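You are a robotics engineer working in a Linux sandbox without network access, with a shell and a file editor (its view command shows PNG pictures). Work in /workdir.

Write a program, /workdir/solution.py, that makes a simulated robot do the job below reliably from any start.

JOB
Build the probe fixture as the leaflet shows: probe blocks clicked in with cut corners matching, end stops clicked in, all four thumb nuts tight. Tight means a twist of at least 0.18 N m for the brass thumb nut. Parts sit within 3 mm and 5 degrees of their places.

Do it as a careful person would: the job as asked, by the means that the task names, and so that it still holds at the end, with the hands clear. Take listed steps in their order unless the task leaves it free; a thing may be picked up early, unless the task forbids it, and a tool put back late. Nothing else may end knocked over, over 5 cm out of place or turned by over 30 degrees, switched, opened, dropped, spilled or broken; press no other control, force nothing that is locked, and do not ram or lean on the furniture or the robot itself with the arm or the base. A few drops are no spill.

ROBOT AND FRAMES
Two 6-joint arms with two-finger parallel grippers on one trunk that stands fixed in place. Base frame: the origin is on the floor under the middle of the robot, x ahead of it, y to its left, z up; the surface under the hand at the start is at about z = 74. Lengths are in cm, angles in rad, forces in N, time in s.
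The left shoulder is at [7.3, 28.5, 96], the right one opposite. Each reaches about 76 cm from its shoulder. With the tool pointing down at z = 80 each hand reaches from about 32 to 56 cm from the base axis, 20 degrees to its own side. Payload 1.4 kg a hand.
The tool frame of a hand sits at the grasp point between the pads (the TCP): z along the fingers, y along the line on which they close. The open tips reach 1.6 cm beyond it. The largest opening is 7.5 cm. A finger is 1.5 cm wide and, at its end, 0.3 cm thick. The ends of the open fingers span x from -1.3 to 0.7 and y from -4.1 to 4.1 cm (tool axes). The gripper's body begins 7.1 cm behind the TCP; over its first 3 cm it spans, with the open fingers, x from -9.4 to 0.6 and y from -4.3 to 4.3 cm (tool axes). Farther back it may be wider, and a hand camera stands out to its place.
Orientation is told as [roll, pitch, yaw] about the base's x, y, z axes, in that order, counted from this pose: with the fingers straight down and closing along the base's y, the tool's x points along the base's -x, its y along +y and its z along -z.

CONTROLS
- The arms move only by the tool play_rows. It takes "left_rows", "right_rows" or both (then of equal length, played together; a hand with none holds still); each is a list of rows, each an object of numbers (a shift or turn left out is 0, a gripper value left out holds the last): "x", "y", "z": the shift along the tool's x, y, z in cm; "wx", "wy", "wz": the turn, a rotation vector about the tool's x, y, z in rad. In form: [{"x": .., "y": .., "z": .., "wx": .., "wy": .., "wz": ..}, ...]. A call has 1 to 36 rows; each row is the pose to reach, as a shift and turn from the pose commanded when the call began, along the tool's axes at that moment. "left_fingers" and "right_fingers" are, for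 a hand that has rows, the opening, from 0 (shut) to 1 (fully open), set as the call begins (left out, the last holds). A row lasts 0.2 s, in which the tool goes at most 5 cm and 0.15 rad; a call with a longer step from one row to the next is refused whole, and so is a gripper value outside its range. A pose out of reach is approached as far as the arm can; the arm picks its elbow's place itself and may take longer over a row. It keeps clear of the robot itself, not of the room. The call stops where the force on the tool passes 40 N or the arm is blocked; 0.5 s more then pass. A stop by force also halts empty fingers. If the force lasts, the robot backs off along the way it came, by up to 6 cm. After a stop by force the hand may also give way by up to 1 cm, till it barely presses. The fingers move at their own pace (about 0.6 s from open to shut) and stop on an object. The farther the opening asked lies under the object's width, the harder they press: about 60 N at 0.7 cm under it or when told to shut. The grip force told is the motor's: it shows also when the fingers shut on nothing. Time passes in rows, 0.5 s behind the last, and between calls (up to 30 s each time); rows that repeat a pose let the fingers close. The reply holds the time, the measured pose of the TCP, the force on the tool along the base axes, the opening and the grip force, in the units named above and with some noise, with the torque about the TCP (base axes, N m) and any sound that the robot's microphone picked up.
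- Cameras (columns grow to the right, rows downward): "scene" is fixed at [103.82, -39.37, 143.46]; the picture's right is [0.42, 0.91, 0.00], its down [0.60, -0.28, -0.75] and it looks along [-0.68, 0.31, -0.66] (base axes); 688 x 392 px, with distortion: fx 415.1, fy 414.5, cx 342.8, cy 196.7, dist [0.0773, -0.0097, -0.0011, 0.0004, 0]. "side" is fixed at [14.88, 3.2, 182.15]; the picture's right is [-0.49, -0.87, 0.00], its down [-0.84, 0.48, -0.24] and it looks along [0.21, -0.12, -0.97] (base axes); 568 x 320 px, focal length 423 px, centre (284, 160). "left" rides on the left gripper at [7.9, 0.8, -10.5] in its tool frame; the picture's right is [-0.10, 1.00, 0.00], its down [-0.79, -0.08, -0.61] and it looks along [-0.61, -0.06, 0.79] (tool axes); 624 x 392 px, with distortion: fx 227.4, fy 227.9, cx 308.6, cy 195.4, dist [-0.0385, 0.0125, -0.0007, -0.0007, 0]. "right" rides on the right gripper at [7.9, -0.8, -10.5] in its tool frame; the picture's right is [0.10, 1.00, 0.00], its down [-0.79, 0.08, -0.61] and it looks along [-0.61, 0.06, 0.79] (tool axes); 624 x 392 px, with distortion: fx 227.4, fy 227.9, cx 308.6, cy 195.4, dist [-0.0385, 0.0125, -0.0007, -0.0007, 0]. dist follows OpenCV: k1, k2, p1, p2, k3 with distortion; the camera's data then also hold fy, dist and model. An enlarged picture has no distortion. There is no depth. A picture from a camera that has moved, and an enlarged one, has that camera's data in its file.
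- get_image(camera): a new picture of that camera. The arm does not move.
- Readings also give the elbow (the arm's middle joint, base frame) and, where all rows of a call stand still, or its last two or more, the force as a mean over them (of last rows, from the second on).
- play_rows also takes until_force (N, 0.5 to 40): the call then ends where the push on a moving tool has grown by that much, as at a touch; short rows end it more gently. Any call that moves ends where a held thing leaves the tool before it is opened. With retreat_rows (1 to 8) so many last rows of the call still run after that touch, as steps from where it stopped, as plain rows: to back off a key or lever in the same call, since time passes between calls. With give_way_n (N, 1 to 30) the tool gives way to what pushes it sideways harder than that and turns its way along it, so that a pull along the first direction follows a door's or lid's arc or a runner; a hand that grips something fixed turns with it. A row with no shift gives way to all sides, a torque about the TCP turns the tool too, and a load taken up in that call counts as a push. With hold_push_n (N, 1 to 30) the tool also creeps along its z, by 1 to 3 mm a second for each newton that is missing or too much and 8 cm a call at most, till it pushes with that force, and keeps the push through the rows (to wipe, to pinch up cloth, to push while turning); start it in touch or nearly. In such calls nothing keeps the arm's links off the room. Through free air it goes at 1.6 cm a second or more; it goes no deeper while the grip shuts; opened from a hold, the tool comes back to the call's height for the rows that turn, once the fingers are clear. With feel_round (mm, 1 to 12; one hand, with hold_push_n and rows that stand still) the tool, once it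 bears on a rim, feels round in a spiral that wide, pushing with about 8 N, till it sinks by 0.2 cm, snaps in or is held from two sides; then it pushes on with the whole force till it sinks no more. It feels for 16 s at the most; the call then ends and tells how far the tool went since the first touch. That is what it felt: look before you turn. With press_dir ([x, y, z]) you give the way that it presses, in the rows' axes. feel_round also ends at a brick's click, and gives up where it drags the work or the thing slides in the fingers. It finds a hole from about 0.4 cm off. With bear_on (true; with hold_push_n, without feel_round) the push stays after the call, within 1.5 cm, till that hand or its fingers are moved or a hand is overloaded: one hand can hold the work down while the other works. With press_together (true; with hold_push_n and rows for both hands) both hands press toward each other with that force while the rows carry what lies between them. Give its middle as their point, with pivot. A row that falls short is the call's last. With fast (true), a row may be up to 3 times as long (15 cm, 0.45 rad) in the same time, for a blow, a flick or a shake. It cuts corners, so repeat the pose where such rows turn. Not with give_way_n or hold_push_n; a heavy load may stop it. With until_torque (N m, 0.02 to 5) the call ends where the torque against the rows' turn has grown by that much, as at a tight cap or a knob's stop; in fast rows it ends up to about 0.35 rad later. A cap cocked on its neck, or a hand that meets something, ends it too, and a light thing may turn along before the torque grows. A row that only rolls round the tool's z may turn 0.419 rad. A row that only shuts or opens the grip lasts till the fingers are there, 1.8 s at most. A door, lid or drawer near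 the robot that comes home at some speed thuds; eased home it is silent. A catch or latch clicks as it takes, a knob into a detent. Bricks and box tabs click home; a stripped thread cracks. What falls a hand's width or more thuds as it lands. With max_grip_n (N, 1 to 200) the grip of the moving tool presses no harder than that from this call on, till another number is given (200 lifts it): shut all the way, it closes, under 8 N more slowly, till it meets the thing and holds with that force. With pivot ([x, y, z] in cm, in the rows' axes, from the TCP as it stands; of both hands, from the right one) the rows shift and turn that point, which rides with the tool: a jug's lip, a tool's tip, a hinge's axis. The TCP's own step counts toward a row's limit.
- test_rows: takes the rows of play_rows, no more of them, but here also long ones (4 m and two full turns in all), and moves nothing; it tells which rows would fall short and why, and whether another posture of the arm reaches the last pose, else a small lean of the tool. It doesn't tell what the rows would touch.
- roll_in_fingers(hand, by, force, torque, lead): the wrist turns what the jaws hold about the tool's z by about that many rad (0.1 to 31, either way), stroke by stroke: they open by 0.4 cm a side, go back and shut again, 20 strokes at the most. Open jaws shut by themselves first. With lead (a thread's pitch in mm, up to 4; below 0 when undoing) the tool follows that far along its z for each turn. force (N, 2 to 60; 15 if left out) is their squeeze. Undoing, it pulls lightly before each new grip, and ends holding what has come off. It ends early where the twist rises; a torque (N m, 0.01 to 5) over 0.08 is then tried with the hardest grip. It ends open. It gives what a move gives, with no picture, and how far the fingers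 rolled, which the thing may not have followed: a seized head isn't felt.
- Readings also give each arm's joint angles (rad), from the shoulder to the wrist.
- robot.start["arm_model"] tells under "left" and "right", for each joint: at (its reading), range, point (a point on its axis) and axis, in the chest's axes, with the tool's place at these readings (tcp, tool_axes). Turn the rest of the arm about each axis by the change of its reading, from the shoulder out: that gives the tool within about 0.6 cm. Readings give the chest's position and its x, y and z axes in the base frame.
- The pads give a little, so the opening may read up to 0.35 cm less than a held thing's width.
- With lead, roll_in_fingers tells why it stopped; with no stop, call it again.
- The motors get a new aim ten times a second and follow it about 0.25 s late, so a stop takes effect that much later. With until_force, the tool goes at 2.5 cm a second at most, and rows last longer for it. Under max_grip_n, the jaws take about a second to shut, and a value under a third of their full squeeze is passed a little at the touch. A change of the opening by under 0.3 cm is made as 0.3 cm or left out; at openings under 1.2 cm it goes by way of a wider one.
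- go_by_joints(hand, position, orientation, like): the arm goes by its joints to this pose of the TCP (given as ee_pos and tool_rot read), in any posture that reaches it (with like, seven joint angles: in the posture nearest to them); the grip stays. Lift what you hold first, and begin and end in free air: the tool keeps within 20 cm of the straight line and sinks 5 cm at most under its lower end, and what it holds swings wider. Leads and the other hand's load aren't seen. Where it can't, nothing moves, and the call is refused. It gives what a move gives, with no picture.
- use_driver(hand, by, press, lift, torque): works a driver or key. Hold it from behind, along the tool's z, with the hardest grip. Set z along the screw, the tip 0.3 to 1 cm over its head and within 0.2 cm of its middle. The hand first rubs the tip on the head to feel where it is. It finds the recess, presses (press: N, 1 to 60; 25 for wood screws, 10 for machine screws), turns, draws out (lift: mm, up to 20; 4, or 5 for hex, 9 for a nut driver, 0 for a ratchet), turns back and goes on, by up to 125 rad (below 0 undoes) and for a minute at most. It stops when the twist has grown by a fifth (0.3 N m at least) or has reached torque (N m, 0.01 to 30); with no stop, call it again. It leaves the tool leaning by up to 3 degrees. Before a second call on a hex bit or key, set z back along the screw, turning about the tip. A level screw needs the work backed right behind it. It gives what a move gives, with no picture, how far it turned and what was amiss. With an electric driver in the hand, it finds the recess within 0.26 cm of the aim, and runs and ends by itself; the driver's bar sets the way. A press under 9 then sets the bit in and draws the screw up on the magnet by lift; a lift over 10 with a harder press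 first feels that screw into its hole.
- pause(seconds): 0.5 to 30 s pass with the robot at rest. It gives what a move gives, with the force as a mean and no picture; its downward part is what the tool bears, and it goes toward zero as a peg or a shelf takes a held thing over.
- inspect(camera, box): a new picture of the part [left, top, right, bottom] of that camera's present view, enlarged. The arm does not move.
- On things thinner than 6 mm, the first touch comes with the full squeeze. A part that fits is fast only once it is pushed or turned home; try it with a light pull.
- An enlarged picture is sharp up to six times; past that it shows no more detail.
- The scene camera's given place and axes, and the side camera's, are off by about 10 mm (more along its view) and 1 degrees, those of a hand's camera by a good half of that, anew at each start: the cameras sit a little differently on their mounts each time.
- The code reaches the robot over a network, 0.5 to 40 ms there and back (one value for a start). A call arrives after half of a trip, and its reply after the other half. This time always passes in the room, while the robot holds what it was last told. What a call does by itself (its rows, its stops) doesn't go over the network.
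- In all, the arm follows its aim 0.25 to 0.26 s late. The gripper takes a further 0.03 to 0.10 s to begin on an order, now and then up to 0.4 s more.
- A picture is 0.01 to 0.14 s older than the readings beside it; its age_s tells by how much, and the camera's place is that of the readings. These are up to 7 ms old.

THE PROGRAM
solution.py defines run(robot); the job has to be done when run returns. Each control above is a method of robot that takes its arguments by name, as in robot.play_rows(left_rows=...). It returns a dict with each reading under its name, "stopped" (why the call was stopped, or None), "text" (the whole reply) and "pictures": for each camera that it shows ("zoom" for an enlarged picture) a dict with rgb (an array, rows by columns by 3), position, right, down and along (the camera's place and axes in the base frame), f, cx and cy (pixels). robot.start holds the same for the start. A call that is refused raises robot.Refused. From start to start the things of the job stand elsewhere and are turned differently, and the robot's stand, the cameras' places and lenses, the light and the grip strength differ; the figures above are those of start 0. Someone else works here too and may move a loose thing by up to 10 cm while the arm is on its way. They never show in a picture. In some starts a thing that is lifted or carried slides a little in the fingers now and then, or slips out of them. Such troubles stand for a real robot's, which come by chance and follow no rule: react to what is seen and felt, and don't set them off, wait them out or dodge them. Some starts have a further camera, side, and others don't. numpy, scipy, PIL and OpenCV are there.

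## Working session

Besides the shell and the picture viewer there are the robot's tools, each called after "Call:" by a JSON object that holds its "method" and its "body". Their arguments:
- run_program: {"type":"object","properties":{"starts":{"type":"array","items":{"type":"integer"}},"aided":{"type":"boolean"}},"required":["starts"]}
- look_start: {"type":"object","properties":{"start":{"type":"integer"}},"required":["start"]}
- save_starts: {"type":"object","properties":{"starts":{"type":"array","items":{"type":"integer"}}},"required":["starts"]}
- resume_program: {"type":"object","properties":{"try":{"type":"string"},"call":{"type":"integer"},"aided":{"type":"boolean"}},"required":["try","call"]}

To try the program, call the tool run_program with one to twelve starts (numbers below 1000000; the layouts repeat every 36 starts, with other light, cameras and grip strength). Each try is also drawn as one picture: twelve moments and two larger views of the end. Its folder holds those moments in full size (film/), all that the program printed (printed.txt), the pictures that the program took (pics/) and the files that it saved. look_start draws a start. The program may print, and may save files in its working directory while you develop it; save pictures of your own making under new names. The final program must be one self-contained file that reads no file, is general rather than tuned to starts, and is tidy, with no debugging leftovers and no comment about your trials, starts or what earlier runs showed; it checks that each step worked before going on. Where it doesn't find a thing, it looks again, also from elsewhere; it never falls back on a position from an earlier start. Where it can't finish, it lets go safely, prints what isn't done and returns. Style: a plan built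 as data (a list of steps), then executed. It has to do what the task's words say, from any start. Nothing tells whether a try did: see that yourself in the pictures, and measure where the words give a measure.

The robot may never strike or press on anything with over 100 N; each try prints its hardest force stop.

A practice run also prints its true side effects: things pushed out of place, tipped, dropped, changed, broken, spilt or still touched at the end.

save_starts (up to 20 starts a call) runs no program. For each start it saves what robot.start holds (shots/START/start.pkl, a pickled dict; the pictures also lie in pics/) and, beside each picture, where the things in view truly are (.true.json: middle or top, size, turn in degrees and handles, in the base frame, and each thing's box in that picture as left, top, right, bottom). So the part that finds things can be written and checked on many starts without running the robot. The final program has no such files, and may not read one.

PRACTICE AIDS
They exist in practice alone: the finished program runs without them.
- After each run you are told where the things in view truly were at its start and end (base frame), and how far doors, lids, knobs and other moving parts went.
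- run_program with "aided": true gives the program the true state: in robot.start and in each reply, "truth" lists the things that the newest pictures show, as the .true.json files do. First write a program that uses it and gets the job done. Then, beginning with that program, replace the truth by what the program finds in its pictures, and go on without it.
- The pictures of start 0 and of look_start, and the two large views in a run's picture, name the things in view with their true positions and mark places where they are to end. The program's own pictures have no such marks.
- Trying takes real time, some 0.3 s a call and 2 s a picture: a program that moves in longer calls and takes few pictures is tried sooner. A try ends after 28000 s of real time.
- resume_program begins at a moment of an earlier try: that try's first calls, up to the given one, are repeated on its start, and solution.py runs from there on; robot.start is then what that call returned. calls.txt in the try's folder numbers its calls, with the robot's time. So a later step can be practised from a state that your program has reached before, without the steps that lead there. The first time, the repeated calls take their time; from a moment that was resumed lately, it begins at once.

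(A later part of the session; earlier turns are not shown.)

```bash
cd /workdir && d=$(ls -d runs/* | tail -1); cat $d/log.txt | cut -c1-170
```

```text
[3 4s] marks left 8.14 0.98 110 [ 2.6  0.1  5.9 -2.5 -0.5  7.7]
[5 6s] marks left 0.49 0.86 84 [ 4.9 -2.1  4.7  1.2  0.3  0.2]
[7 9s] marks left 0.71 1.0 115 [ 9.3  3.3  0.4 -0.2 -2.7  0.7]
[9 12s] marks left 0.7 0.99 117 [-7.7 -9.6 -0.   0.4 -0.6  0.1]
[11 15s] marks left 0.4 0.87 297 [-3.7  2.3 -4.   1.2 -0.9  0.7]
[13 20s] marks left 0.32 0.95 191 [-5.5  1.8 -0.9 -0.7  0.8 -0.5]
[15 22s] marks left 0.18 0.97 226 [ 2.5  1.9  0.3 -0.1  0.   0.5]
[17 26s] marks left 0.2 0.88 222 [-3.1 -2.8 -0.2  0.1  0.3 -0.3]
[20 34s] fingers left 7.5 0.85 161 [-0.6 -0.1 -4.   0.2 -0.   0.3]
[22 36s] fingers left 2.38 0.93 373 [ 0.3 -0.2 -1.  -0.1  0.5  0. ]
[23 37s] left [[  7.65   5.18  -0.6   -0.23  -1.8  -10.39]
 [ -0.04  -0.06   0.5   -0.05   0.17  -0.11]
 [  0.     0.39  -0.45   2.12  -0.41   2.51]
 [  0.     0.03   0.05   0.38   1.16   0.  ]
 [  0.     0.    -0.    -0.05   0.13   0.04]]
[26 42s] marks right 7.4 0.97 118 [22.3  4.   6.5 -0.1 -4.3  1.3]
[28 44s] marks right 0.78 1.0 114 [-1.8  0.9  1.8  0.4 -0.2 -0.1]
[30 47s] marks right 1.08 0.98 119 [-2.3 -0.9  9.2 -0.4 -0.4 -0.2]
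[32 50s] marks right 0.49 0.99 160 [ 1.3  0.4  3.4  0.3 -0.4 -0.2]
[34 52s] marks right 0.29 0.88 323 [ 1.5 -1.3  1.6 -0.5 -0.2 -0.1]
[36 56s] marks right 0.3 0.97 243 [ 3.7 -2.  -3.   0.  -0.1  0.1]
[38 60s] marks right 0.26 0.89 198 [ 1.2 -1.7 -0.3 -0.8  1.  -0.4]
[40 63s] marks right 0.15 0.96 236 [ 0.5 -3.1 -0.2  0.1 -0.2 -0. ]
[43 69s] fingers right 7.5 0.71 132 [-2.   0.4 -3.  -0.1 -0.1 -0.2]
[45 71s] fingers right 2.38 0.67 259 [-1.2  0.1  2.1 -0.3  0.8 -0.7]
[46 72s] right [[ 0.32 -0.65  0.43 -0.23  0.75 -0.08]
 [ 0.2  -0.19  0.18  0.06  0.37  0.52]
 [-0.    0.72 -0.04  2.08 -1.06  1.07]
 [ 0.   -0.01 -0.01  0.26  0.49  0.  ]
 [ 0.    0.   -0.    0.08  0.03  0.02]]
[46 72s] wanted 1.0 1.0 1.0
[49 74s] wanted 0.8607058571122076 0.764030612244898 1.0
[52 77s] wanted 0.7298219266251876 0.5459183673469388 0.985969387755102
[55 82s] wanted 0.6303261102767646 0.4017857142857143 0.9030612244897959
[58 87s] wanted 0.5202424372452263 0.22321428571428573 0.875
[61 91s] wanted 0.4501823642995065 0.14285714285714285 0.7474489795918368
[65 101s] wanted 0.37704355288564684 0.14285714285714285 0.7474489795918368
[69 108s] wanted 0.32513301866552236 0.06887755102040816 0.7142857142857143
[72 113s] wanted 0.2920328255739111 0.044642857142857144 0.6122448979591837
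[75 115s] wanted 0.26410341128513193 0.04081632653061224 0.4885204081632653
[78 120s] wanted 0.2292873846813988 0.036989795918367346 0.31505102040816324
[82 125s] wanted 0.19214728599013087 0.015306122448979591 0.28061224489795916
[85 127s] wanted 0.16998787813773866 0.01403061224489796 0.1875
[89 135s] wanted 0.1499565543874705 0.003826530612244898 0.15178571428571427
[92 139s] wanted 0.13474435743402702 0.0012755102040816326 0.1211734693877551
[96 146s] wanted 0.1193807015661875 0.0012755102040816326 0.1211734693877551
[99 149s] SNAP survey call 99
```

```bash
cd /workdir && ls && wc -l src/*.py exp/*.py lib.py && cat build.sh
```

```text
__pycache__
build.sh
exp
lib.py
mont.py
old
pics
runs
shots
show.py
solution.py
src
start0
tmp
   175 src/a_geometry.py
    66 src/b_shapes.py
   270 src/c_vision.py
   311 src/d_arm.py
    98 src/e_room.py
   139 src/f_board.py
   241 src/g_parts.py
    95 src/h_cell.py
   136 src/i_grasps.py
    68 exp/calib.py
    38 exp/common.py
    50 exp/dev.py
    36 exp/geo.py
    22 exp/grip.py
    40 exp/hand.py
    58 exp/lab.py
    19 exp/meas.py
    22 exp/meas2.py
    26 exp/prec.py
     7 exp/tail.py
    34 exp/x1.py
    75 exp/x2.py
    44 exp/x3.py
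    29 exp/x4.py
    22 exp/x5.py
    18 exp/x6.py
    47 lib.py
  2186 total
#!/bin/bash
# build.sh [experiment files...]
cd /workdir; cat src/[a-z]_*.py "$@" > solution.py; python3 -m py_compile solution.py
```

```bash
cd /workdir && cat src/a_geometry.py src/b_shapes.py
```

```text
"""Builds the probe fixture: probe blocks, springs, floating plate, thumb nuts, end stops.

All work is done in the frame of the fixture's base board: origin on the table under the board's
middle, x away from the robot, y to its left, z up; lengths in cm.  Each arm calibrates itself
against the board with its hand camera, finds the parts by fitting their shapes to pictures, and
plans grasps (with regrasps on the table where needed) against a height map of the workplace.
"""
import copy
import functools
import itertools
import math
from dataclasses import dataclass, field, replace

import cv2
import numpy as np
from scipy.spatial import ConvexHull
from scipy.spatial.transform import Rotation

cv2.setNumThreads(1)

# ---------------------------------------------------------------- geometry

UP = np.array([0.0, 0.0, 1.0])
TOOL_DOWN = np.diag([-1.0, 1.0, -1.0])
DEG = math.pi / 180


class Trouble(Exception):
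    """A step did not work out; it may be tried again."""


def norm(v):
    return np.linalg.norm(v, axis=-1)


def unit(v):
    v = np.asarray(v, float)
    return v / (norm(v)[..., None] + 1e-12)


def rot(v):
    return cv2.Rodrigues(np.asarray(v, float).reshape(3, 1))[0]


def rotvec(R):
    return Rotation.from_matrix(R).as_rotvec()


def axis_rot(axis, angle):
    """Rotation about a coordinate axis (0, 1, 2); the angle may be an array."""
    angle = np.asarray(angle, float)
    i, j = (axis + 1) % 3, (axis + 2) % 3
    R = np.zeros(angle.shape + (3, 3))
    R[..., axis, axis] = 1
    R[..., i, i] = R[..., j, j] = np.cos(angle)
    R[..., j, i] = np.sin(angle)
    R[..., i, j] = -R[..., j, i]
    return R


def rot_x(angle):
    return axis_rot(0, angle)


def rot_y(angle):
    return axis_rot(1, angle)


def rot_z(angle):
    return axis_rot(2, angle)


def pose(R=None, p=(0.0, 0.0, 0.0)):
    R, p = np.eye(3) if R is None else np.asarray(R), np.asarray(p, float)
    T = np.zeros(np.broadcast_shapes(R.shape[:-2], p.shape[:-1]) + (4, 4))
    T[..., :3, :3], T[..., :3, 3], T[..., 3, 3] = R, p, 1
    return T


def shift(x=0.0, y=0.0, z=0.0):
    return pose(None, (x, y, z))


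def inv(T):
    Rt = np.swapaxes(T[..., :3, :3], -1, -2)
    return pose(Rt, -(Rt @ T[..., :3, 3:])[..., 0])


def apply(T, points):
    points = np.asarray(points, float)
    if T.ndim > 2:
        return points @ np.swapaxes(T[..., :3, :3], -1, -2) + T[..., None, :3, 3]
    return points @ T[:3, :3].T + T[:3, 3]


def motion(x):
    """The pose for a shift and a rotation vector."""
    return pose(rot(x[3:]), x[:3])


def six(T):
    """The shift and rotation vector of a pose."""
    return np.r_[T[:3, 3], rotvec(T[:3, :3])]


def about(point, R):
    """The motion that turns by R about a point."""
    return pose(R, point - (R @ np.asarray(point, float)))


def turn_between(a, b):
    """The smallest rotation that takes direction a to direction b."""
    a, b = unit(a), unit(b)
    return rot(unit(np.cross(a, b)) * math.acos(np.clip(a @ b, -1, 1)))


def tilt_of(T):
    return math.acos(np.clip(T[2, 2], -1, 1))


def yaw_of(T):
    return math.atan2(T[1, 0], T[0, 0])


def box(size_x, size_y, z0, z1, at=(0.0, 0.0)):
    corners = ((-1, -1), (1, -1), (1, 1), (-1, 1))
    return np.array([[at[0] + a * size_x / 2, at[1] + b * size_y / 2, z] for z in (z0, z1) for a, b in corners])


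def keyed(size_x, size_y, cut, z0, z1, at=(0.0, 0.0)):
    """A box whose two upright edges on the +x side are cut off."""
    x, y = size_x / 2, size_y / 2
    return np.array([[at[0] + a, at[1] + side * b, z] for z in (z0, z1) for side in (-1, 1)
                     for a, b in ((-x, y), (x - cut, y), (x, y - cut))])


def ring(radius, z, at=(0.0, 0.0), n=32):
    t = np.arange(n) * 2 * math.pi / n
    return np.c_[at[0] + radius * np.cos(t), at[1] + radius * np.sin(t), np.full(n, z)]


def cylinder(radius, z0, z1, at=(0.0, 0.0), n=32):
    return np.r_[ring(radius, z0, at, n), ring(radius, z1, at, n)]


class Hull:
    """The planes, sharp edges and evenly spread surface points of a convex solid."""
    known = {}

    @classmethod
    def of(cls, solid):
        key = solid.tobytes()
        return cls.known.get(key) or cls.known.setdefault(key, cls(solid))

    def __init__(self, solid):
        hull = ConvexHull(solid)
        self.planes = np.unique(hull.equations.round(6), axis=0)
        i, k = np.nonzero(((hull.equations[:, None, :3] * hull.equations[hull.neighbors, :3]).sum(-1) < 0.5)
                          & (hull.neighbors > np.arange(len(hull.neighbors))[:, None]))
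        self.edges = solid[np.stack([hull.simplices[i, (k + 1) % 3], hull.simplices[i, (k + 2) % 3]], 1)]
        self.sides = np.stack([hull.equations[i], hull.equations[hull.neighbors[i, k]]], 1)
        a, b, c = np.swapaxes(solid[hull.simplices], 0, 1)
        areas = np.cumsum(norm(np.cross(b - a, c - a))) / 2
        n = np.arange(1500)
        facet = np.searchsorted(areas, (n + 0.5) / len(n) * areas[-1])
        u, v = np.sqrt(n * 0.7548777 % 1)[:, None], (n * 0.5698403 % 1)[:, None]
        self.points = (1 - u) * a[facet] + u * (1 - v) * b[facet] + u * v * c[facet]
        self.normals = hull.equations[facet, :3] * areas[-1] / len(n)

    def hides(self, eye, points, grow=-0.015):
        """Whether the solid lies between the eye and each of the points."""
        a = points @ self.planes[:, :3].T + self.planes[:, 3] - grow
        b = self.planes[:, :3] @ eye + self.planes[:, 3] - grow
        t = a / np.where(a == b, 1e-9, a - b)
        return np.where(a > 0, np.where(b > 0, 2, t), 0).max(-1) < np.where((a <= 0) & (b > 0), t, 1).min(-1)


# ---------------------------------------------------------------- shapes of the kit and the gripper

TABLE_HEIGHT = 74.0
BOARD_TOP, SOCKET_TOP, POST_TOP = 1.8, 2.65, 5.9
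BOARD = box(16.0, 23.0, BOARD_TOP - 0.6, BOARD_TOP)
DOTS = [(-3.3, -4.9), (-3.3, 4.9), (3.3, -4.9), (3.3, 4.9)]
SOCKETS = [(-3.3, -1.95), (-3.3, 1.95), (3.3, -1.95), (3.3, 1.95)]
POSTS = [(5.8, 9.2), (5.8, -9.2), (-5.8, 9.2), (-5.8, -9.2)]
BASE = ([box(16.0, 23.0, 0, BOARD_TOP)] + [keyed(2.55, 3.35, 0.62, BOARD_TOP, SOCKET_TOP, at) for at in SOCKETS]
        + [cylinder(0.4, BOARD_TOP, POST_TOP, at) for at in POSTS])

TRAY_TOP = 0.7
TRAY_COLUMNS = (-8.25, -2.75, 2.75, 8.25)
TRAY = ([box(22.6, 22.6, 0, TRAY_TOP)] + [box(2.9, 3.7, TRAY_TOP, 1.4, (8.25, y)) for y in TRAY_COLUMNS]
        + [box(2.4, 1.6, TRAY_TOP, 1.4, (2.5, y)) for y in TRAY_COLUMNS]
        + [cylinder(0.33, TRAY_TOP, 1.5, (x, y)) for x in (-8.25, -3.0) for y in TRAY_COLUMNS])

LEAFLET_LEAN = 30 * DEG
LEAFLET = box(0.4, 42.0, 0, 30.0, (0.2, 0))

PLATE_TOP = 0.6
POCKETS = [(3.3, 5.25), (3.3, -5.25), (-3.3, 5.25), (-3.3, -5.25)]
PLATE = ([box(14.6, 21.4, 0, PLATE_TOP), box(1.35, 6.9, PLATE_TOP, 2.6)]
         + [box(2.06, 1.38, PLATE_TOP, 1.3, at) for at in POCKETS])

BLOCK = [keyed(2.04, 2.86, 0.48, 0, 0.75), box(2.6, 3.4, 0.75, 1.9), box(1.8, 3.1, 1.9, 3.0)]
SPRING = [cylinder(0.7, 0, 2.6)]
NUT = [cylinder(0.8, 0, 0.95), cylinder(1.28, 0.95, 2.0)]
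STOP = [box(1.6, 0.9, 0, 0.7), box(2.1, 1.3, 0.7, 2.0)]

# A finger's sections from its end back: z, rear x, front x, thickness.
FINGER = np.array([[1.6, -0.8, 0.7, 0.28], [-1.0, -3.5, 0.65, 0.79], [-4.2, -7.5, 0.65, 2.15],
                   [-4.7, -9.55, 0.65, 2.25], [-7.1, -9.55, 0.65, 2.25]])
# The rim of a finger's end as its own camera sees it, from the outer face round to the rear edge.
FINGER_RIM = np.array([[0.62, 1.1, -1.7], [0.62, 0.79, -1.0], [0.68, 0.28, 1.6], [0.7, 0.0, 1.6],
                       [-0.58, 0.0, 1.6], [-1.6, 0.0, 0.5]])


def finger_solid(width, side, sections):
    return np.array([[x, side * (width / 2 + t), z] for z, rear, front, thick in sections
                     for x in (rear, front) for t in (0, thick)])


def gripper_solids(width):
    """Convex pieces of the gripper in the tool's frame."""
    fingers = [finger_solid(width, side, FINGER[i:i + 2]) for side in (-1, 1) for i in range(len(FINGER) - 1)]
    return fingers + [box(10.4, max(8.8, width + 4.6), -9.0, -5.9, (-4.4, 0))]


@functools.lru_cache(maxsize=64)
def gripper_points(width):
    """Balls (places and radii, in the tool's frame) that stand for the gripper, its camera and the wrist."""
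    balls = []
    for z in (1.6, 1.3, 1.0, 0.65, 0.3, -0.1, -0.6, -1.2, -1.9, -2.7, -3.7, -4.8, -6.0):
        rear, front, thick = (np.interp(-z, -FINGER[:, 0], column) for column in FINGER[:, 1:].T)
        radius = 0.0 if z > 0.5 else thick / 2
        xs = np.linspace(rear + radius, front - radius, int((front - rear) / max(0.35, 0.8 * thick)) + 2)
        balls += [(x, side * (width / 2 + t), z, radius) for x in xs for side in (-1, 1)
                  for t in {radius, thick - radius}]
    balls += [(x, y, -7.4, 1.5) for x in np.linspace(-8.4, -0.5, 5) for y in np.linspace(-3.4, 3.4, 5)]
    balls += [(-4.4, 0, z, radius) for z, radius in ((-11, 3.4), (-14, 3.6), (-17, 4.2), (-20.5, 4.4), (-24, 4.4))]
    balls += [(8.7, y, -11.4, 1.9) for y in (-0.8, 0.8)] + [(x, 0, -12.8, 1.9) for x in (0.5, 3.0, 5.5)]
    balls = np.array(balls)
    return balls[:, :3], balls[:, 3] + 0.05 * np.maximum(0.5 - balls[:, 2], 0)
```

```bash
cd /workdir && cat src/c_vision.py src/d_arm.py
```

```text
# ---------------------------------------------------------------- pictures and shape fitting

def sample(image, uv):
    uv = np.asarray(uv, np.float32)
    grid = uv[None] if uv.ndim == 2 else uv
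    out = cv2.remap(image, grid[..., 0], grid[..., 1], cv2.INTER_LINEAR, borderMode=cv2.BORDER_REPLICATE)
    return out[0] if uv.ndim == 2 else out


def camera_pose(data):
    u, _, v = np.linalg.svd(np.array([data["right"], data["down"], data["along"]], float).T)
    return pose(u @ v, data["position"])


def straightened(data):
    """A camera's picture without the distortion of its lens."""
    K = np.array([[data["f"], 0, data["cx"] - 0.5], [0, data["f"], data["cy"] - 0.5], [0, 0, 1]])
    return {**data, "rgb": cv2.undistort(data["rgb"], K, np.array(data.get("dist", np.zeros(5)), float))}


def disc(radius):
    size = 2 * max(int(round(radius)), 0) + 1
    return cv2.getStructuringElement(cv2.MORPH_ELLIPSE, (size, size))


class Picture:
    """An undistorted picture, its camera's pose T, and the pixels that the gripper hides."""

    def __init__(self, data, T):
        self.rgb, self.T = data["rgb"], T
        self.f, self.centre = data["f"], np.array([data["cx"], data["cy"]]) - 0.5
        self.size = np.array(self.rgb.shape[1::-1])
        self.hidden = np.zeros(self.rgb.shape[:2], np.uint8)
        self.channels = {}

    def project(self, points):
        c = apply(inv(self.T), points)
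        return c[..., :2] / np.maximum(c[..., 2:], 0.5) * self.f + self.centre

    def depth(self, points):
        return apply(inv(self.T), points)[..., 2]

    def rays(self, uv):
        xy = (np.asarray(uv, float) - self.centre) / self.f
        return np.concatenate([xy, np.ones_like(xy[..., :1])], -1) @ self.T[:3, :3].T

    def on_plane(self, uv, z):
        d = self.rays(uv)
        return self.T[:3, 3] + d * ((z - self.T[2, 3]) / np.minimum(d[..., 2:], -1e-3))

    def inside(self, uv, border=2):
        return ((uv > border) & (uv < self.size - 1 - border)).all(-1)

    def paint(self, solids, grow=0.0, mask=None):
        """Mask of the outlines of convex solids, grown by so many pixels."""
        mask = np.zeros_like(self.hidden) if mask is None else mask
        for solid in solids:
            solid = solid[self.depth(solid) > 1.0]
            if len(solid) > 2:
                hull = cv2.convexHull((np.clip(self.project(solid), -6000, 6000) * 8).astype(np.int32))
                cv2.fillConvexPoly(mask, hull, 1, cv2.LINE_8, 3)
                if grow >= 0.5:
                    cv2.polylines(mask, [hull], True, 1, int(2 * grow), cv2.LINE_8, 3)
        return mask

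    def closeup(self, point, span):
        """The square of this width around a point, seen head-on at a fixed number of pixels to the cm."""
        way = point - self.T[:3, 3]
        T = pose(turn_between(self.T[:3, 2], way) @ self.T[:3, :3], self.T[:3, 3])
        n, f = int(span * CLOSEUP_SCALE), CLOSEUP_SCALE * max(norm(way), 5.0)
        crop = Picture({"rgb": np.zeros((n, n, 3), np.uint8), "f": f, "cx": n / 2, "cy": n / 2}, T)
        uv = self.project(T[:3, 3] + 20 * crop.rays(np.stack(np.meshgrid(np.arange(n), np.arange(n)), -1)))
        crop.rgb = sample(cv2.GaussianBlur(self.rgb, (0, 0), max(0.35 * self.f / f, 0.1)), uv)
        crop.hidden = sample(self.hidden, uv) | ~self.inside(uv, 0)
        return crop

    def moved(self, pixels):
        """The same picture with its optical centre shifted."""
        twin = copy.copy(self)
        twin.centre = self.centre + pixels
        return twin

    def channel(self, name):
        """A picture that is about 1 on things of the named colour and 0 elsewhere."""
        if name not in self.channels:
            if name == "rgb":
                self.channels[name] = cv2.GaussianBlur(self.rgb.astype(np.float32), (0, 0), 0.7)
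            else:
                r, g, b = cv2.split(self.channel("rgb"))
                self.channels[name] = CHANNELS[name](r, g, b, np.maximum(np.maximum(r, g), b)).astype(np.float32)
        return self.channels[name]


CLOSEUP_SCALE = 30


def ramp(x, low, high):
    return np.clip((x - low) / (high - low), 0, 1)


def wiry(r, g, b, v, scale=CLOSEUP_SCALE):
    """High where a picture with so many pixels to the cm is dense with thin grey lines."""
    grey = (r + g + b) / 3
    high, low = (cv2.morphologyEx(grey, op, disc(0.14 * scale)) for op in (cv2.MORPH_CLOSE, cv2.MORPH_OPEN))
    lines = ramp((high - low) / (high + 40), 0.10, 0.26)
    lines = cv2.morphologyEx(cv2.morphologyEx(lines, cv2.MORPH_CLOSE, disc(0.2 * scale)), cv2.MORPH_OPEN, disc(0.1 * scale))
    return cv2.GaussianBlur(lines, (0, 0), 0.04 * scale)


def blackish(r, g, b, v):
    """High where the picture is grey and much darker than the things around."""
    return ramp(v / (cv2.blur(cv2.dilate(v, np.ones((15, 15))), (61, 61)) + 10), 0.5, 0.22) \
        * ramp((v - np.minimum(np.minimum(r, g), b)) / (v + 20), 0.4, 0.25)


CHANNELS = {
    "board": lambda r, g, b, v: ramp((r - b) / (v + 20), 0.03, 0.33) * ramp((r - g) / (v + 20), 0.03, 0.14),
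    "orange": lambda r, g, b, v: ramp((r - b) / (v + 20), 0.10, 0.45) * ramp((r - g) / (v + 20), 0.08, 0.22)
    * ramp((g - b) / (v + 20), 0.04, 0.11),
    "red": lambda r, g, b, v: ramp((r - g) / (v + 20), 0.10, 0.40) * ramp((g - b) / (v + 20), 0.14, 0.07),
    "green": lambda r, g, b, v: ramp((g - np.maximum(r, b * 0.9)) / (v + 20), 0.07, 0.24),
    "blue": lambda r, g, b, v: ramp((b - (r + g) / 2) / (v + 20), 0.14, 0.34),
    "yellow": lambda r, g, b, v: ramp((g - b) / (v + 20), 0.07, 0.32) * ramp((g - r) / (v + 20), 0.14, 0.04)
    * ramp((g - b + 3) / (np.abs(r - b) + 6), 0.42, 0.55),
    "light": lambda r, g, b, v: np.minimum(np.minimum(r, g), b) / 120,
    "dark": lambda r, g, b, v: -np.log(v + 15) * 1.5,
    "brass": lambda r, g, b, v: np.maximum(
        ramp((r - b) / (v + 20), 0.12, 0.40) * ramp((g - b) / (np.abs(r - b) + 6), 0.25, 0.45),
        ramp(g, 225, 248) * (0.5 + ramp(r - b, 5, 40) / 2)),
    "wire": wiry,
    "black": blackish,
}


@dataclass
class Contour:
    """Points on a model edge with their directions; the named channel is high on their inner side."""
    points: np.ndarray
    directions: np.ndarray
    channel: str = None
    rounding: float = 0.0
    max_reach: float = 1e3
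    least: float = 0.2
    glossy: bool = False    # whether glare may turn the inner side white

    def only(self, keep, **changes):
        return replace(self, points=self.points[keep], directions=self.directions[keep], **changes)


def outline(pic, T, solid, channel, step=5.0, **options):
    """The contour of a convex solid (given in the frame T) as the picture's camera sees it."""
    rays = unit(apply(inv(pic.T) @ T, solid))
    c = rays @ turn_between(UP, rays.sum(0))
    xy = c[:, :2] / np.maximum(c[:, 2:], 0.02) * 1000
    i = cv2.convexHull(xy.astype(np.float32), returnPoints=False, clockwise=False)[:, 0]
    return chain(pic, T, solid[i], solid[np.roll(i, -1)], channel, step, **options)


def chain(pic, T, starts, ends, channel, step=5.0, **options):
    """The contour along straight pieces."""
    depth = np.maximum(pic.depth(apply(T, (starts + ends) / 2)), 8.0)
    length = norm(ends - starts) * pic.f / depth + 1e-9
    total = np.r_[0, np.cumsum(length)]
    n = int(np.clip(total[-1] / step, 14, 300))
    t = (np.arange(n) + 0.5) * total[-1] / n
    k = np.searchsorted(total, t) - 1
    along = ends[k] - starts[k]
    return Contour(starts[k] + along * ((t - total[k]) / length[k])[:, None], unit(along), channel, **options)


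def peak(profile, weight):
    """Index (with fraction) and height of each row's weighted maximum."""
    k = np.argmax((profile * weight)[:, 1:-1], 1) + 1
    rows = np.arange(len(k))
    a, b, c = profile[rows, k - 1], profile[rows, k], profile[rows, k + 1]
    return k + np.clip(0.5 * (a - c) / np.minimum(a - 2 * b + c, -1e-6), -1, 1), b


def find_edges(pic, T, contour, reach, hidden):
    """Seeks the picture's edges across a contour: points, normals, places found, seen, found."""
    world = apply(T, contour.points)
    uv, depth = pic.project(world), pic.depth(world)
    tangent = unit(pic.project(world + 0.01 * contour.directions @ T[:3, :3].T) - uv)
    normal = np.c_[tangent[:, 1], -tangent[:, 0]]
    bulge = normal * (contour.rounding * pic.f / np.maximum(depth, 1))[:, None]
    uv = uv + bulge
    pace = max(0.5, reach / 12)

    def profile(image, at, offsets):
        grid = at[:, None] + normal[:, None] * offsets[None, :, None]
        return sum(sample(image, grid + tangent[:, None] * k) for k in (-1.5, 0, 1.5)) / 3

    def colour_edge(at, offsets, weight):
        p = profile(pic.channel("rgb"), at, np.r_[offsets[0] - 0.5, offsets, offsets[-1] + 0.5])
        k, height = peak(norm(p[:, 2:] - p[:, :-2]), weight)
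        return at + normal * (offsets[0] + 0.5 * k)[:, None], height

    if contour.channel:
        offsets = np.arange(-reach - 4 * pace, reach + 4.01 * pace, pace)
        p = profile(pic.channel(contour.channel), uv, offsets)
        fall = (p[:, :-6] + p[:, 1:-5] - p[:, 5:-1] - p[:, 6:]) / 2
        if contour.glossy:
            p = profile(pic.channel("rgb"), uv, offsets)
            glare = ramp(p[:, :-6].min(-1), 150, 220) * ramp((p[:, 1:-5] - p[:, 5:-1]).max(-1), 5, 40)
            fall = np.maximum(fall, 0.7 * glare)
        offsets = offsets[3:-3]
        k, height = peak(fall, 1 - 0.35 * (offsets / reach) ** 2)
        edge, found = uv + normal * (offsets[0] + pace * k)[:, None], height > contour.least
        if reach < 6 and contour.channel != "wire":
            offsets = np.arange(-2, 2.01, 0.5)
            edge = colour_edge(edge, offsets, 1 - 0.12 * offsets ** 2)[0]
    else:
        offsets = np.arange(-reach - 0.5, reach + 0.51, 0.5)
        edge, height = colour_edge(uv, offsets, 1 - 0.3 * (offsets / reach) ** 2)
        found = height > 5
    seen = pic.inside(uv) & (depth > 4) & (sample(hidden, uv) == 0)
    return contour.points, normal, edge - bulge, seen, seen & found & pic.inside(edge) & (sample(hidden, edge) == 0)


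@dataclass
class Fit:
    T: np.ndarray
    information: np.ndarray
    matched: float
    count: int
    pics: list


def fit_pose(pics, contours, T, spread, reaches, hidden=None, centre=None, play=1e-3):
    """Moves the pose T till the model's contours lie on the pictures' edges.

    spread holds the prior's deviations about `centre` (T if left out) in the model's axes, or its
    information matrix; reaches the search distances in pixels, one a round.  Each picture may
    shift by about `play` pixels.
    """
    centre = T if centre is None else centre
    prior = np.eye(6 + 2 * len(pics)) / play ** 2
    prior[:6, :6] = np.diag(1 / np.square(spread)) if np.ndim(spread) == 1 else spread
    hidden = hidden or [pic.hidden for pic in pics]
    shifts = np.zeros((len(pics), 2))
    for reach in reaches:
        edges, seen = [], 0
        for k, (pic, mask) in enumerate(zip(pics, hidden)):
            found_here = [(np.zeros((0, 3)), np.zeros((0, 2)), np.zeros((0, 2)))]
            for contour in contours(pic, T):
                if reach <= contour.max_reach and len(contour.points):
                    points, normal, edge, visible, found = find_edges(pic.moved(shifts[k]), T, contour, reach, mask)
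                    found_here.append((points[found], normal[found], edge[found]))
                    seen += visible.sum() if contour.channel else found.sum()
            edges.append([np.concatenate(column) for column in zip(*found_here)])
        if sum(len(e[0]) for e in edges) < 8:
            return Fit(T, np.zeros((6, 6)), 0.0, 0, pics)
        for scale in (reach / 2, reach / 4, reach / 5):
            rows, errors = [], []
            for k, (pic, (points, normal, edge)) in enumerate(zip(pics, edges)):
                M = inv(pic.T) @ T
                c = apply(M, points)
                xy = c[:, :2] / c[:, 2:]
                errors.append(((xy * pic.f + pic.centre + shifts[k] - edge) * normal).sum(1))
                slope = (np.c_[normal, -(normal * xy).sum(1)] * pic.f / c[:, 2:]) @ M[:3, :3]
                rows.append(np.c_[slope, np.cross(points, slope), np.kron(np.eye(len(pics))[k], normal)])
            J, error, scale = np.concatenate(rows), np.concatenate(errors), max(scale, 0.6)
            weight = 1 / (1 + (error / scale) ** 2) ** 2 / (1.5 * scale) ** 2
            information = (J.T * weight) @ J
            state = np.r_[six(inv(centre) @ T), shifts.ravel()]
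            step = np.linalg.solve(information + prior, -J.T @ (weight * error) - prior @ state)
            T, shifts = T @ motion(step[:6]), shifts + step[6:].reshape(-1, 2)
    count = int((np.abs(error + J @ step) < 1.3).sum())
    return Fit(T, information[:6, :6], count / max(seen, 1), count, [pic.moved(s) for pic, s in zip(pics, shifts)])

# ---------------------------------------------------------------- the arms

SHOULDER, UPPER_ARM, FOREARM, FOREARM_BEND, WRIST_LINK = 2.0, 26.4, 25.224, 0.24017, 7.39
WRIST_TO_TCP = np.array([4.40, 0.0, 16.64])
REAL_JOINTS = [0, 1, 3, 4, 5, 6]
FRICTION = np.array([0.15, 0.33, 0.2, 0.2, 0.27, 0.27]) * DEG
STIFFNESS = np.array([80.0, 80.0, 80.0, 10.0, 10.0, 10.0])  # of the joints' springs, N m per rad
MAX_OPENING = 7.5
ROW_KEYS = ("x", "y", "z", "wx", "wy", "wz")


def forward(q, side):
    """Tool pose, joint places and joint axes in the arm's own frame; q may hold many postures."""
    q = np.asarray(q, float)
    plane = rot_z(side * q[..., 0])
    pitch = np.cumsum(q[..., 1:4], -1)
    shoulder = SHOULDER * plane[..., 0]
    elbow = shoulder + UPPER_ARM * (plane @ rot_y(pitch[..., 0]))[..., 2]
    wrist = elbow + FOREARM * (plane @ rot_y(pitch[..., 1] - FOREARM_BEND))[..., 2]
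    link = plane @ rot_y(pitch[..., 2])
    centre = wrist + WRIST_LINK * link[..., 2]
    hand = link @ rot_x(side * (q[..., 4] - math.pi / 2))
    R = hand @ rot_z(side * q[..., 5])
    places = np.stack([0 * shoulder, shoulder, elbow, wrist, centre, centre], -2)
    axes = np.stack([side * plane[..., 2]] + [plane[..., 1]] * 3 + [side * hand[..., 0], side * hand[..., 2]], -2)
    return pose(R, centre + R @ WRIST_TO_TCP), places, axes


def inverse(T, side):
    """Joint angles for tool poses in the arm's own frame; NaN where out of reach."""
    R = T[..., :3, :3]
    centre = T[..., :3, 3] - R @ WRIST_TO_TCP
    heading = np.arctan2(centre[..., 1], centre[..., 0])
    local = rot_z(-heading) @ R
    swing = -np.arcsin(np.clip(local[..., 1, 2], -1, 1))
    pitch = np.arctan2(local[..., 0, 2], local[..., 2, 2]) % (2 * math.pi)
    rest = rot_x(-swing) @ rot_y(-pitch) @ local
    out = norm(centre[..., :2]) - SHOULDER - WRIST_LINK * np.sin(pitch)
    up = centre[..., 2] - WRIST_LINK * np.cos(pitch)
    cosine = (out ** 2 + up ** 2 - UPPER_ARM ** 2 - FOREARM ** 2) / (2 * UPPER_ARM * FOREARM)
    bend = np.arccos(np.where(np.abs(cosine) < 1, cosine, np.nan))
    lean = np.arctan2(out, up) - np.arctan2(FOREARM * np.sin(bend), UPPER_ARM + FOREARM * np.cos(bend))
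    elbow = bend + FOREARM_BEND
    return np.stack([side * heading, lean, elbow, pitch - lean - elbow, side * swing + math.pi / 2,
                     side * np.arctan2(rest[..., 1, 0], rest[..., 0, 0])], -1)


def gravity_torques(T, places, axes):
    """Rough joint torques (N m) of the links' weight."""
    hand = T[..., :3, 3] + T[..., :3, :3] @ np.array([-3.8, 0.0, -11.7])
    middles = (places[..., 1:4, :] + places[..., 2:5, :]) / 2
    links = [(1.2, middles[..., 0, :], 2), (1.0, middles[..., 1, :], 3), (0.45, middles[..., 2, :], 4), (1.2, hand, 6)]
    torque = np.zeros(axes.shape[:-1])
    for mass, middle, borne_by in links:
        lever = middle[..., None, :] - places[..., :borne_by, :]
        torque[..., :borne_by] += 0.098 * mass * np.cross(axes[..., :borne_by, :], -lever)[..., 2]
    return torque


def twists(frame):
    """Matrix that turns a small motion in a frame's own axes into the same motion in the outer ones."""
    R, p = frame[..., :3, :3], frame[..., :3, 3]
    turn = np.concatenate([np.cross(p[..., None], R, axis=-2), R], -2)
    return np.concatenate([np.concatenate([R, 0 * R], -2), turn], -1)


def softened(information, scatter):
    """The information that is left of a measurement with this much scatter on top."""
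    return np.linalg.solve(np.eye(6) + information @ scatter, information)


class ArmModel:
    """Turns joint readings into true poses, and learns how from sights of the board and the fingertips."""

    MOUNT, EYE, OFFSET, SAG, PLAY = (slice(6 * i, 6 * i + 6) for i in range(5))
    SPREAD = np.r_[3.0, 3.0, 1.5, 0.6 * DEG, 1.0 * DEG, 6 * DEG,
                   0.5, 0.5, 0.9, 0.6 * DEG, 0.6 * DEG, 0.6 * DEG,
                   np.array([1e-3, 0.7, 0.7, 2.5, 2.5, 2.5]) * DEG,
                   np.array([1e-3, 0.05, 0.1, 0.25, 0.4, 0.2]) * DEG,
                   np.array([1e-3, 1e-3, 1e-3, 0.2, 0.15, 0.15]) * DEG]
    SCATTER = np.diag(np.square([0.04, 0.04, 0.04, 0.1 * DEG, 0.1 * DEG, 0.1 * DEG]))
    FINGER_SCATTER = np.diag(np.square([0.02, 0.02, 0.03, 0.2 * DEG, 0.5 * DEG, 0.2 * DEG]))

    def __init__(self, side, mount, eye):
        self.side, self.told_mount, self.told_eye = side, mount, eye
        self.sights, self.fingers = [], []
        self.covariance = np.diag(self.SPREAD ** 2)
        self.set(np.zeros(30))

    def set(self, x):
        self.x = x
        self.mount, self.eye = self.told_mount @ motion(x[self.MOUNT]), self.told_eye @ motion(x[self.EYE])

    def bend(self, q):
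        torque = gravity_torques(*forward(q, self.side))
        return self.x[self.OFFSET] + self.x[self.SAG] * torque + self.x[self.PLAY] * np.tanh(torque / 0.08)

    def tool(self, q):
        return self.mount @ forward(q + self.bend(q), self.side)[0]

    def joints(self, T):
        """The readings at which the tool truly is at T."""
        q = inverse(inv(self.mount) @ T, self.side)
        return q - self.bend(q - self.x[self.OFFSET])

    def camera_slopes(self, q):
        """Camera poses, and how each parameter moves them (about the board's origin, in its axes)."""
        torque = gravity_torques(*forward(q, self.side))
        T, places, axes = forward(q + self.bend(q), self.side)
        camera = self.mount @ T @ self.eye
        axes = axes @ self.mount[:3, :3].T
        joint = np.swapaxes(np.concatenate([np.cross(apply(self.mount, places), axes), axes], -1), -1, -2)
        blocks = [np.broadcast_to(twists(self.mount), joint.shape), twists(camera), joint,
                  joint * torque[..., None, :], joint * np.tanh(torque / 0.08)[..., None, :]]
        return camera, np.concatenate(blocks, -1)

    def doubt(self, q):
        """Covariance of the board's pose as it will appear to the camera at q."""
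        J = self.camera_slopes(q)[1]
        return J @ self.covariance @ J.T + self.SCATTER

    def add_sight(self, q, camera, information):
        self.sights.append((q, camera, softened(information, self.SCATTER)))
        self.learn()

    def add_fingers(self, fit):
        """Takes in the tool's pose as fitted in the camera's frame."""
        self.fingers.append(fit)
        self.learn()

    def learn(self):
        for _ in range(3):
            A, b = np.diag(self.SPREAD ** -2), -self.x / self.SPREAD ** 2
            if self.sights:
                q, seen, weight = (np.array(column) for column in zip(*self.sights))
                camera, J = self.camera_slopes(q)
                E = camera @ inv(seen)
                error = np.c_[E[:, :3, 3], rotvec(E[:, :3, :3])]
                misfit = np.einsum("ni,nij,nj->n", error, weight, error)
                JW = np.swapaxes(J, 1, 2) @ weight / (1 + misfit / (12 + 2 * np.median(misfit)))[:, None, None]
                A, b = A + (JW @ J).sum(0), b - (JW @ error[..., None]).sum(0)[:, 0]
            for fit in self.fingers:
                J, weight = twists(self.eye), softened(fit.information, self.FINGER_SCATTER)
                A[self.EYE, self.EYE] += J.T @ weight @ J
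                b[self.EYE] -= J.T @ weight @ six(self.eye @ fit.T)
            self.covariance = np.linalg.inv(A)
            self.set(self.x + self.covariance @ b)


def eased(steps):
    """Fractions of a way, one a row, that start and end gently; no step exceeds 1 / steps."""
    if steps <= 0.3:
        return np.ones(1)
    n = int(math.ceil(1.25 * steps + 1.5))
    while True:
        t = (np.arange(n) + 0.5) / n
        speed = np.minimum(1, np.minimum(t * n / 1.6, (1 - t) * n / 2.6))
        if speed.max() / speed.sum() * steps <= 1:
            return np.cumsum(speed) / speed.sum()
        n += 1


class Arm:
    """One arm with its gripper and camera.  Poses are true ones, in the board's frame."""

    def __init__(self, robot, name, world_from_base):
        self.robot, self.name, self.side = robot, name, 1 if name == "right" else -1
        start = robot.start
        layout = start["arm_model"][name]
        self.root = shift(*(np.array(start["chest position"]) + [*layout["point"][0][:2], layout["point"][1][2]]))
        self.limits = np.array(layout["range"])[REAL_JOINTS]
        self.take(start)
        self.lens = {k: v for k, v in start["pictures"][name].items() if k != "rgb"}
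        self.frame = np.array(start["pictures"][name]["rgb"].shape[1::-1])
        eye = inv(self.root @ self.read) @ camera_pose(self.lens)
        self.model = ArmModel(self.side, world_from_base @ self.root, eye)
        self.aim = self.read
        self.correction = np.eye(4)
        self.heard, self.held = 0, None

    def take(self, reply):
        """Stores a reply's readings."""
        self.reply = reply
        roll, pitch, yaw = reply[self.name + "_tool_rot"]
        R = rot_z(yaw) @ rot_y(pitch) @ rot_x(roll) @ TOOL_DOWN
        self.read = inv(self.root) @ pose(R, reply[self.name + "_ee_pos"])
        q, coarse = inverse(self.read, self.side), np.array(reply[self.name + "_joint angles"])[REAL_JOINTS]
        self.q = q if np.abs(q - coarse).max() < 0.02 else coarse
        self.width = reply[self.name + "_gripper_width"]
        self.force = np.array(reply.get(self.name + "_mean force", reply[self.name + "_force"]))

    @property
    def tool(self):
        return self.correction @ self.model.tool(self.q)

    @property
    def camera(self):
        return self.tool @ self.model.eye

    def joints(self, T):
        return self.model.joints(inv(self.correction) @ T)

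    def slack(self, q):
        """How far postures stay from the joints' ends and from the stretched elbow; below 0 if unusable."""
        slack = np.minimum((q - self.limits[:, 0]).min(-1), (self.limits[:, 1] - q).min(-1))
        return np.nan_to_num(np.minimum(slack, (q[..., 2] - FOREARM_BEND - 0.1) / 2), nan=-1.0)

    def play(self, aims, opening=None, **options):
        """Sends the motors through these aims, one a row.  Returns why it stopped, if it did."""
        for first in range(0, len(aims), 36):
            part = aims[first:first + 36]
            rows = [dict(zip(ROW_KEYS, six(inv(self.aim) @ T).round(5).tolist())) for T in part]
            if opening is not None:
                options[self.name + "_fingers"] = float(np.clip(opening / MAX_OPENING, 0, 1))
            self.take(self.robot.play_rows(**{self.name + "_rows": rows}, **options))
            self.aim = part[-1]
            self.heard += self.reply["text"].count("snap")
            stopped = self.reply["stopped"]
            if stopped or "hold_push_n" in options:
                log("stopped", stopped)
                self.relax()
                return stopped
        return None

    def relax(self):
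        """Makes the pose that the arm has its aim, so that it presses on nothing."""
        self.aim, name = self.read, self.name
        self.take(self.robot.go_by_joints(hand=name, position=self.reply[name + "_ee_pos"],
                                          orientation=self.reply[name + "_tool_rot"], like=self.reply[name + "_joint angles"]))

    def grip(self, opening, rows=1, **options):
        self.play([self.aim] * rows, opening, **options)

    def lead_for(self, q, force, point, twist=(0.0, 0.0, 0.0)):
        """How far the joints' aims must lie beyond q for the tool to exert a force (N) at a point, and a twist (N m)."""
        _, places, axes = forward(q + self.model.bend(q), self.side)
        mount = self.correction @ self.model.mount
        moments = np.cross(point - apply(mount, places), force) / 100 + twist
        return (axes @ mount[:3, :3].T * moments).sum(-1) / STIFFNESS

    def strain(self, q, rows=3, hold=1, **options):
        """Moves the joints' aims straight to q, wherever the joints themselves are held."""
        now = inverse(self.aim, self.side)
        steps = np.abs(q - now) @ [0.6, 0.6, 0.6, 1, 1, 1] / 0.1
        way = np.linspace(now, q, int(max(rows, steps + 1)) + 1)[1:]
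        return self.play(forward(np.r_[way, [q] * hold] if hold else way, self.side)[0], **options)

    def aims_through(self, postures, speed=1.0):
        """Timed aims that take the joints through the postures; they lead each joint by its friction."""
        way = np.array([self.q, *postures])
        fine = np.concatenate([np.linspace(a, b, 8, endpoint=False) for a, b in zip(way, way[1:])] + [way[-1:]])
        T = forward(fine, self.side)[0]
        steps = inv(T[:-1]) @ T[1:]
        cost = np.maximum(norm(steps[:, :3, 3]) / 3.9, norm(rotvec(steps[:, :3, :3])) / 0.12) / speed
        total = np.r_[0, np.cumsum(cost + 1e-9)]
        marks = eased(total[-1]) * total[-1]
        rows = np.stack([np.interp(marks, total, column) for column in fine.T], -1)
        lead = np.clip(np.nan_to_num(inverse(self.aim, self.side) - self.q), -4 * FRICTION, 4 * FRICTION)
        bound, aims = np.maximum(FRICTION, np.abs(lead)), []
        low, high = np.where(lead < 0, -bound, -FRICTION), np.where(lead > 0, bound, FRICTION)
        for row, step in zip(rows, np.diff(rows, axis=0, prepend=self.q[None])):
            fade = np.exp(-np.abs(step).max() / 0.15)
            low, high = -FRICTION + (low + FRICTION) * fade, FRICTION + (high - FRICTION) * fade
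            lead = np.clip(lead + 5 * step, low, high)
            aims.append(row + lead)
        return forward(np.array(aims), self.side)[0]

    def line(self, T, start=None):
        """Postures along the straight way of the tool to T."""
        start = self.tool if start is None else start
        way = six(inv(start) @ T)
        n = int(max(norm(way[:3]) / 1.5, norm(way[3:]) / 0.1)) + 1
        return self.joints(np.array([start @ motion(way * (k + 1) / n) for k in range(n)]))

    def follow(self, postures, speed=1.0, **options):
        if (self.slack(np.array(postures)) < 0).any():
            raise Trouble("the way is out of reach")
        return self.play(self.aims_through(postures, speed), **options)

    def miss(self, T, point=(0.0, 0.0, 0.0)):
        """How far a point of the tool is from where the pose T has it, and the angle between the poses."""
        return apply(self.tool, point) - apply(T, point), norm(six(inv(T) @ self.tool)[3:])

    def settle(self, T, within=0.1, point=(0.0, 0.0, 0.0), tries=5):
        """Corrects the tool's pose in free air till it is near enough to T."""
        for _ in range(tries):
            away, angle = self.miss(T, point)
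            if norm(away * [1, 1, 0.5]) < within and angle < 12 * DEG * within:
                return
            self.follow([self.joints(T)])

    def look(self, points=None, border=6.0, max_zoom=6.0):
        """A picture from the hand camera, enlarged to the points (the whole view if left out)."""
        low, high = np.zeros(2), self.frame.astype(float)
        if points is not None:
            c = apply(inv(self.camera), points)
            xy = np.clip(c[:, :2] / np.maximum(c[:, 2:], 1.0), -1.6, 1.6)
            r2 = (xy ** 2).sum(1, keepdims=True)
            xy = xy * (1 + self.lens["dist"][0] * r2 + self.lens["dist"][1] * r2 ** 2)
            uv = xy * self.lens["f"] + [self.lens["cx"], self.lens["cy"]]
            a, b = np.clip(uv.min(0) - border, low, high), np.clip(uv.max(0) + border, low, high)
            half = np.maximum((b - a) / 2, self.frame / max_zoom / 2.4)
            middle = np.clip((a + b) / 2, half, high - half)
            low, high = middle - half, middle + half
        data = self.robot.inspect(camera=self.name, box=[round(float(v), 1) for v in (*low, *high)])["pictures"]["zoom"]
        pic = Picture(data, self.camera)
        pic.paint([apply(self.tool, solid) for solid in gripper_solids(self.width)],
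                  pic.f * (0.008 if self.model.fingers else 0.09), pic.hidden)
        return pic
```

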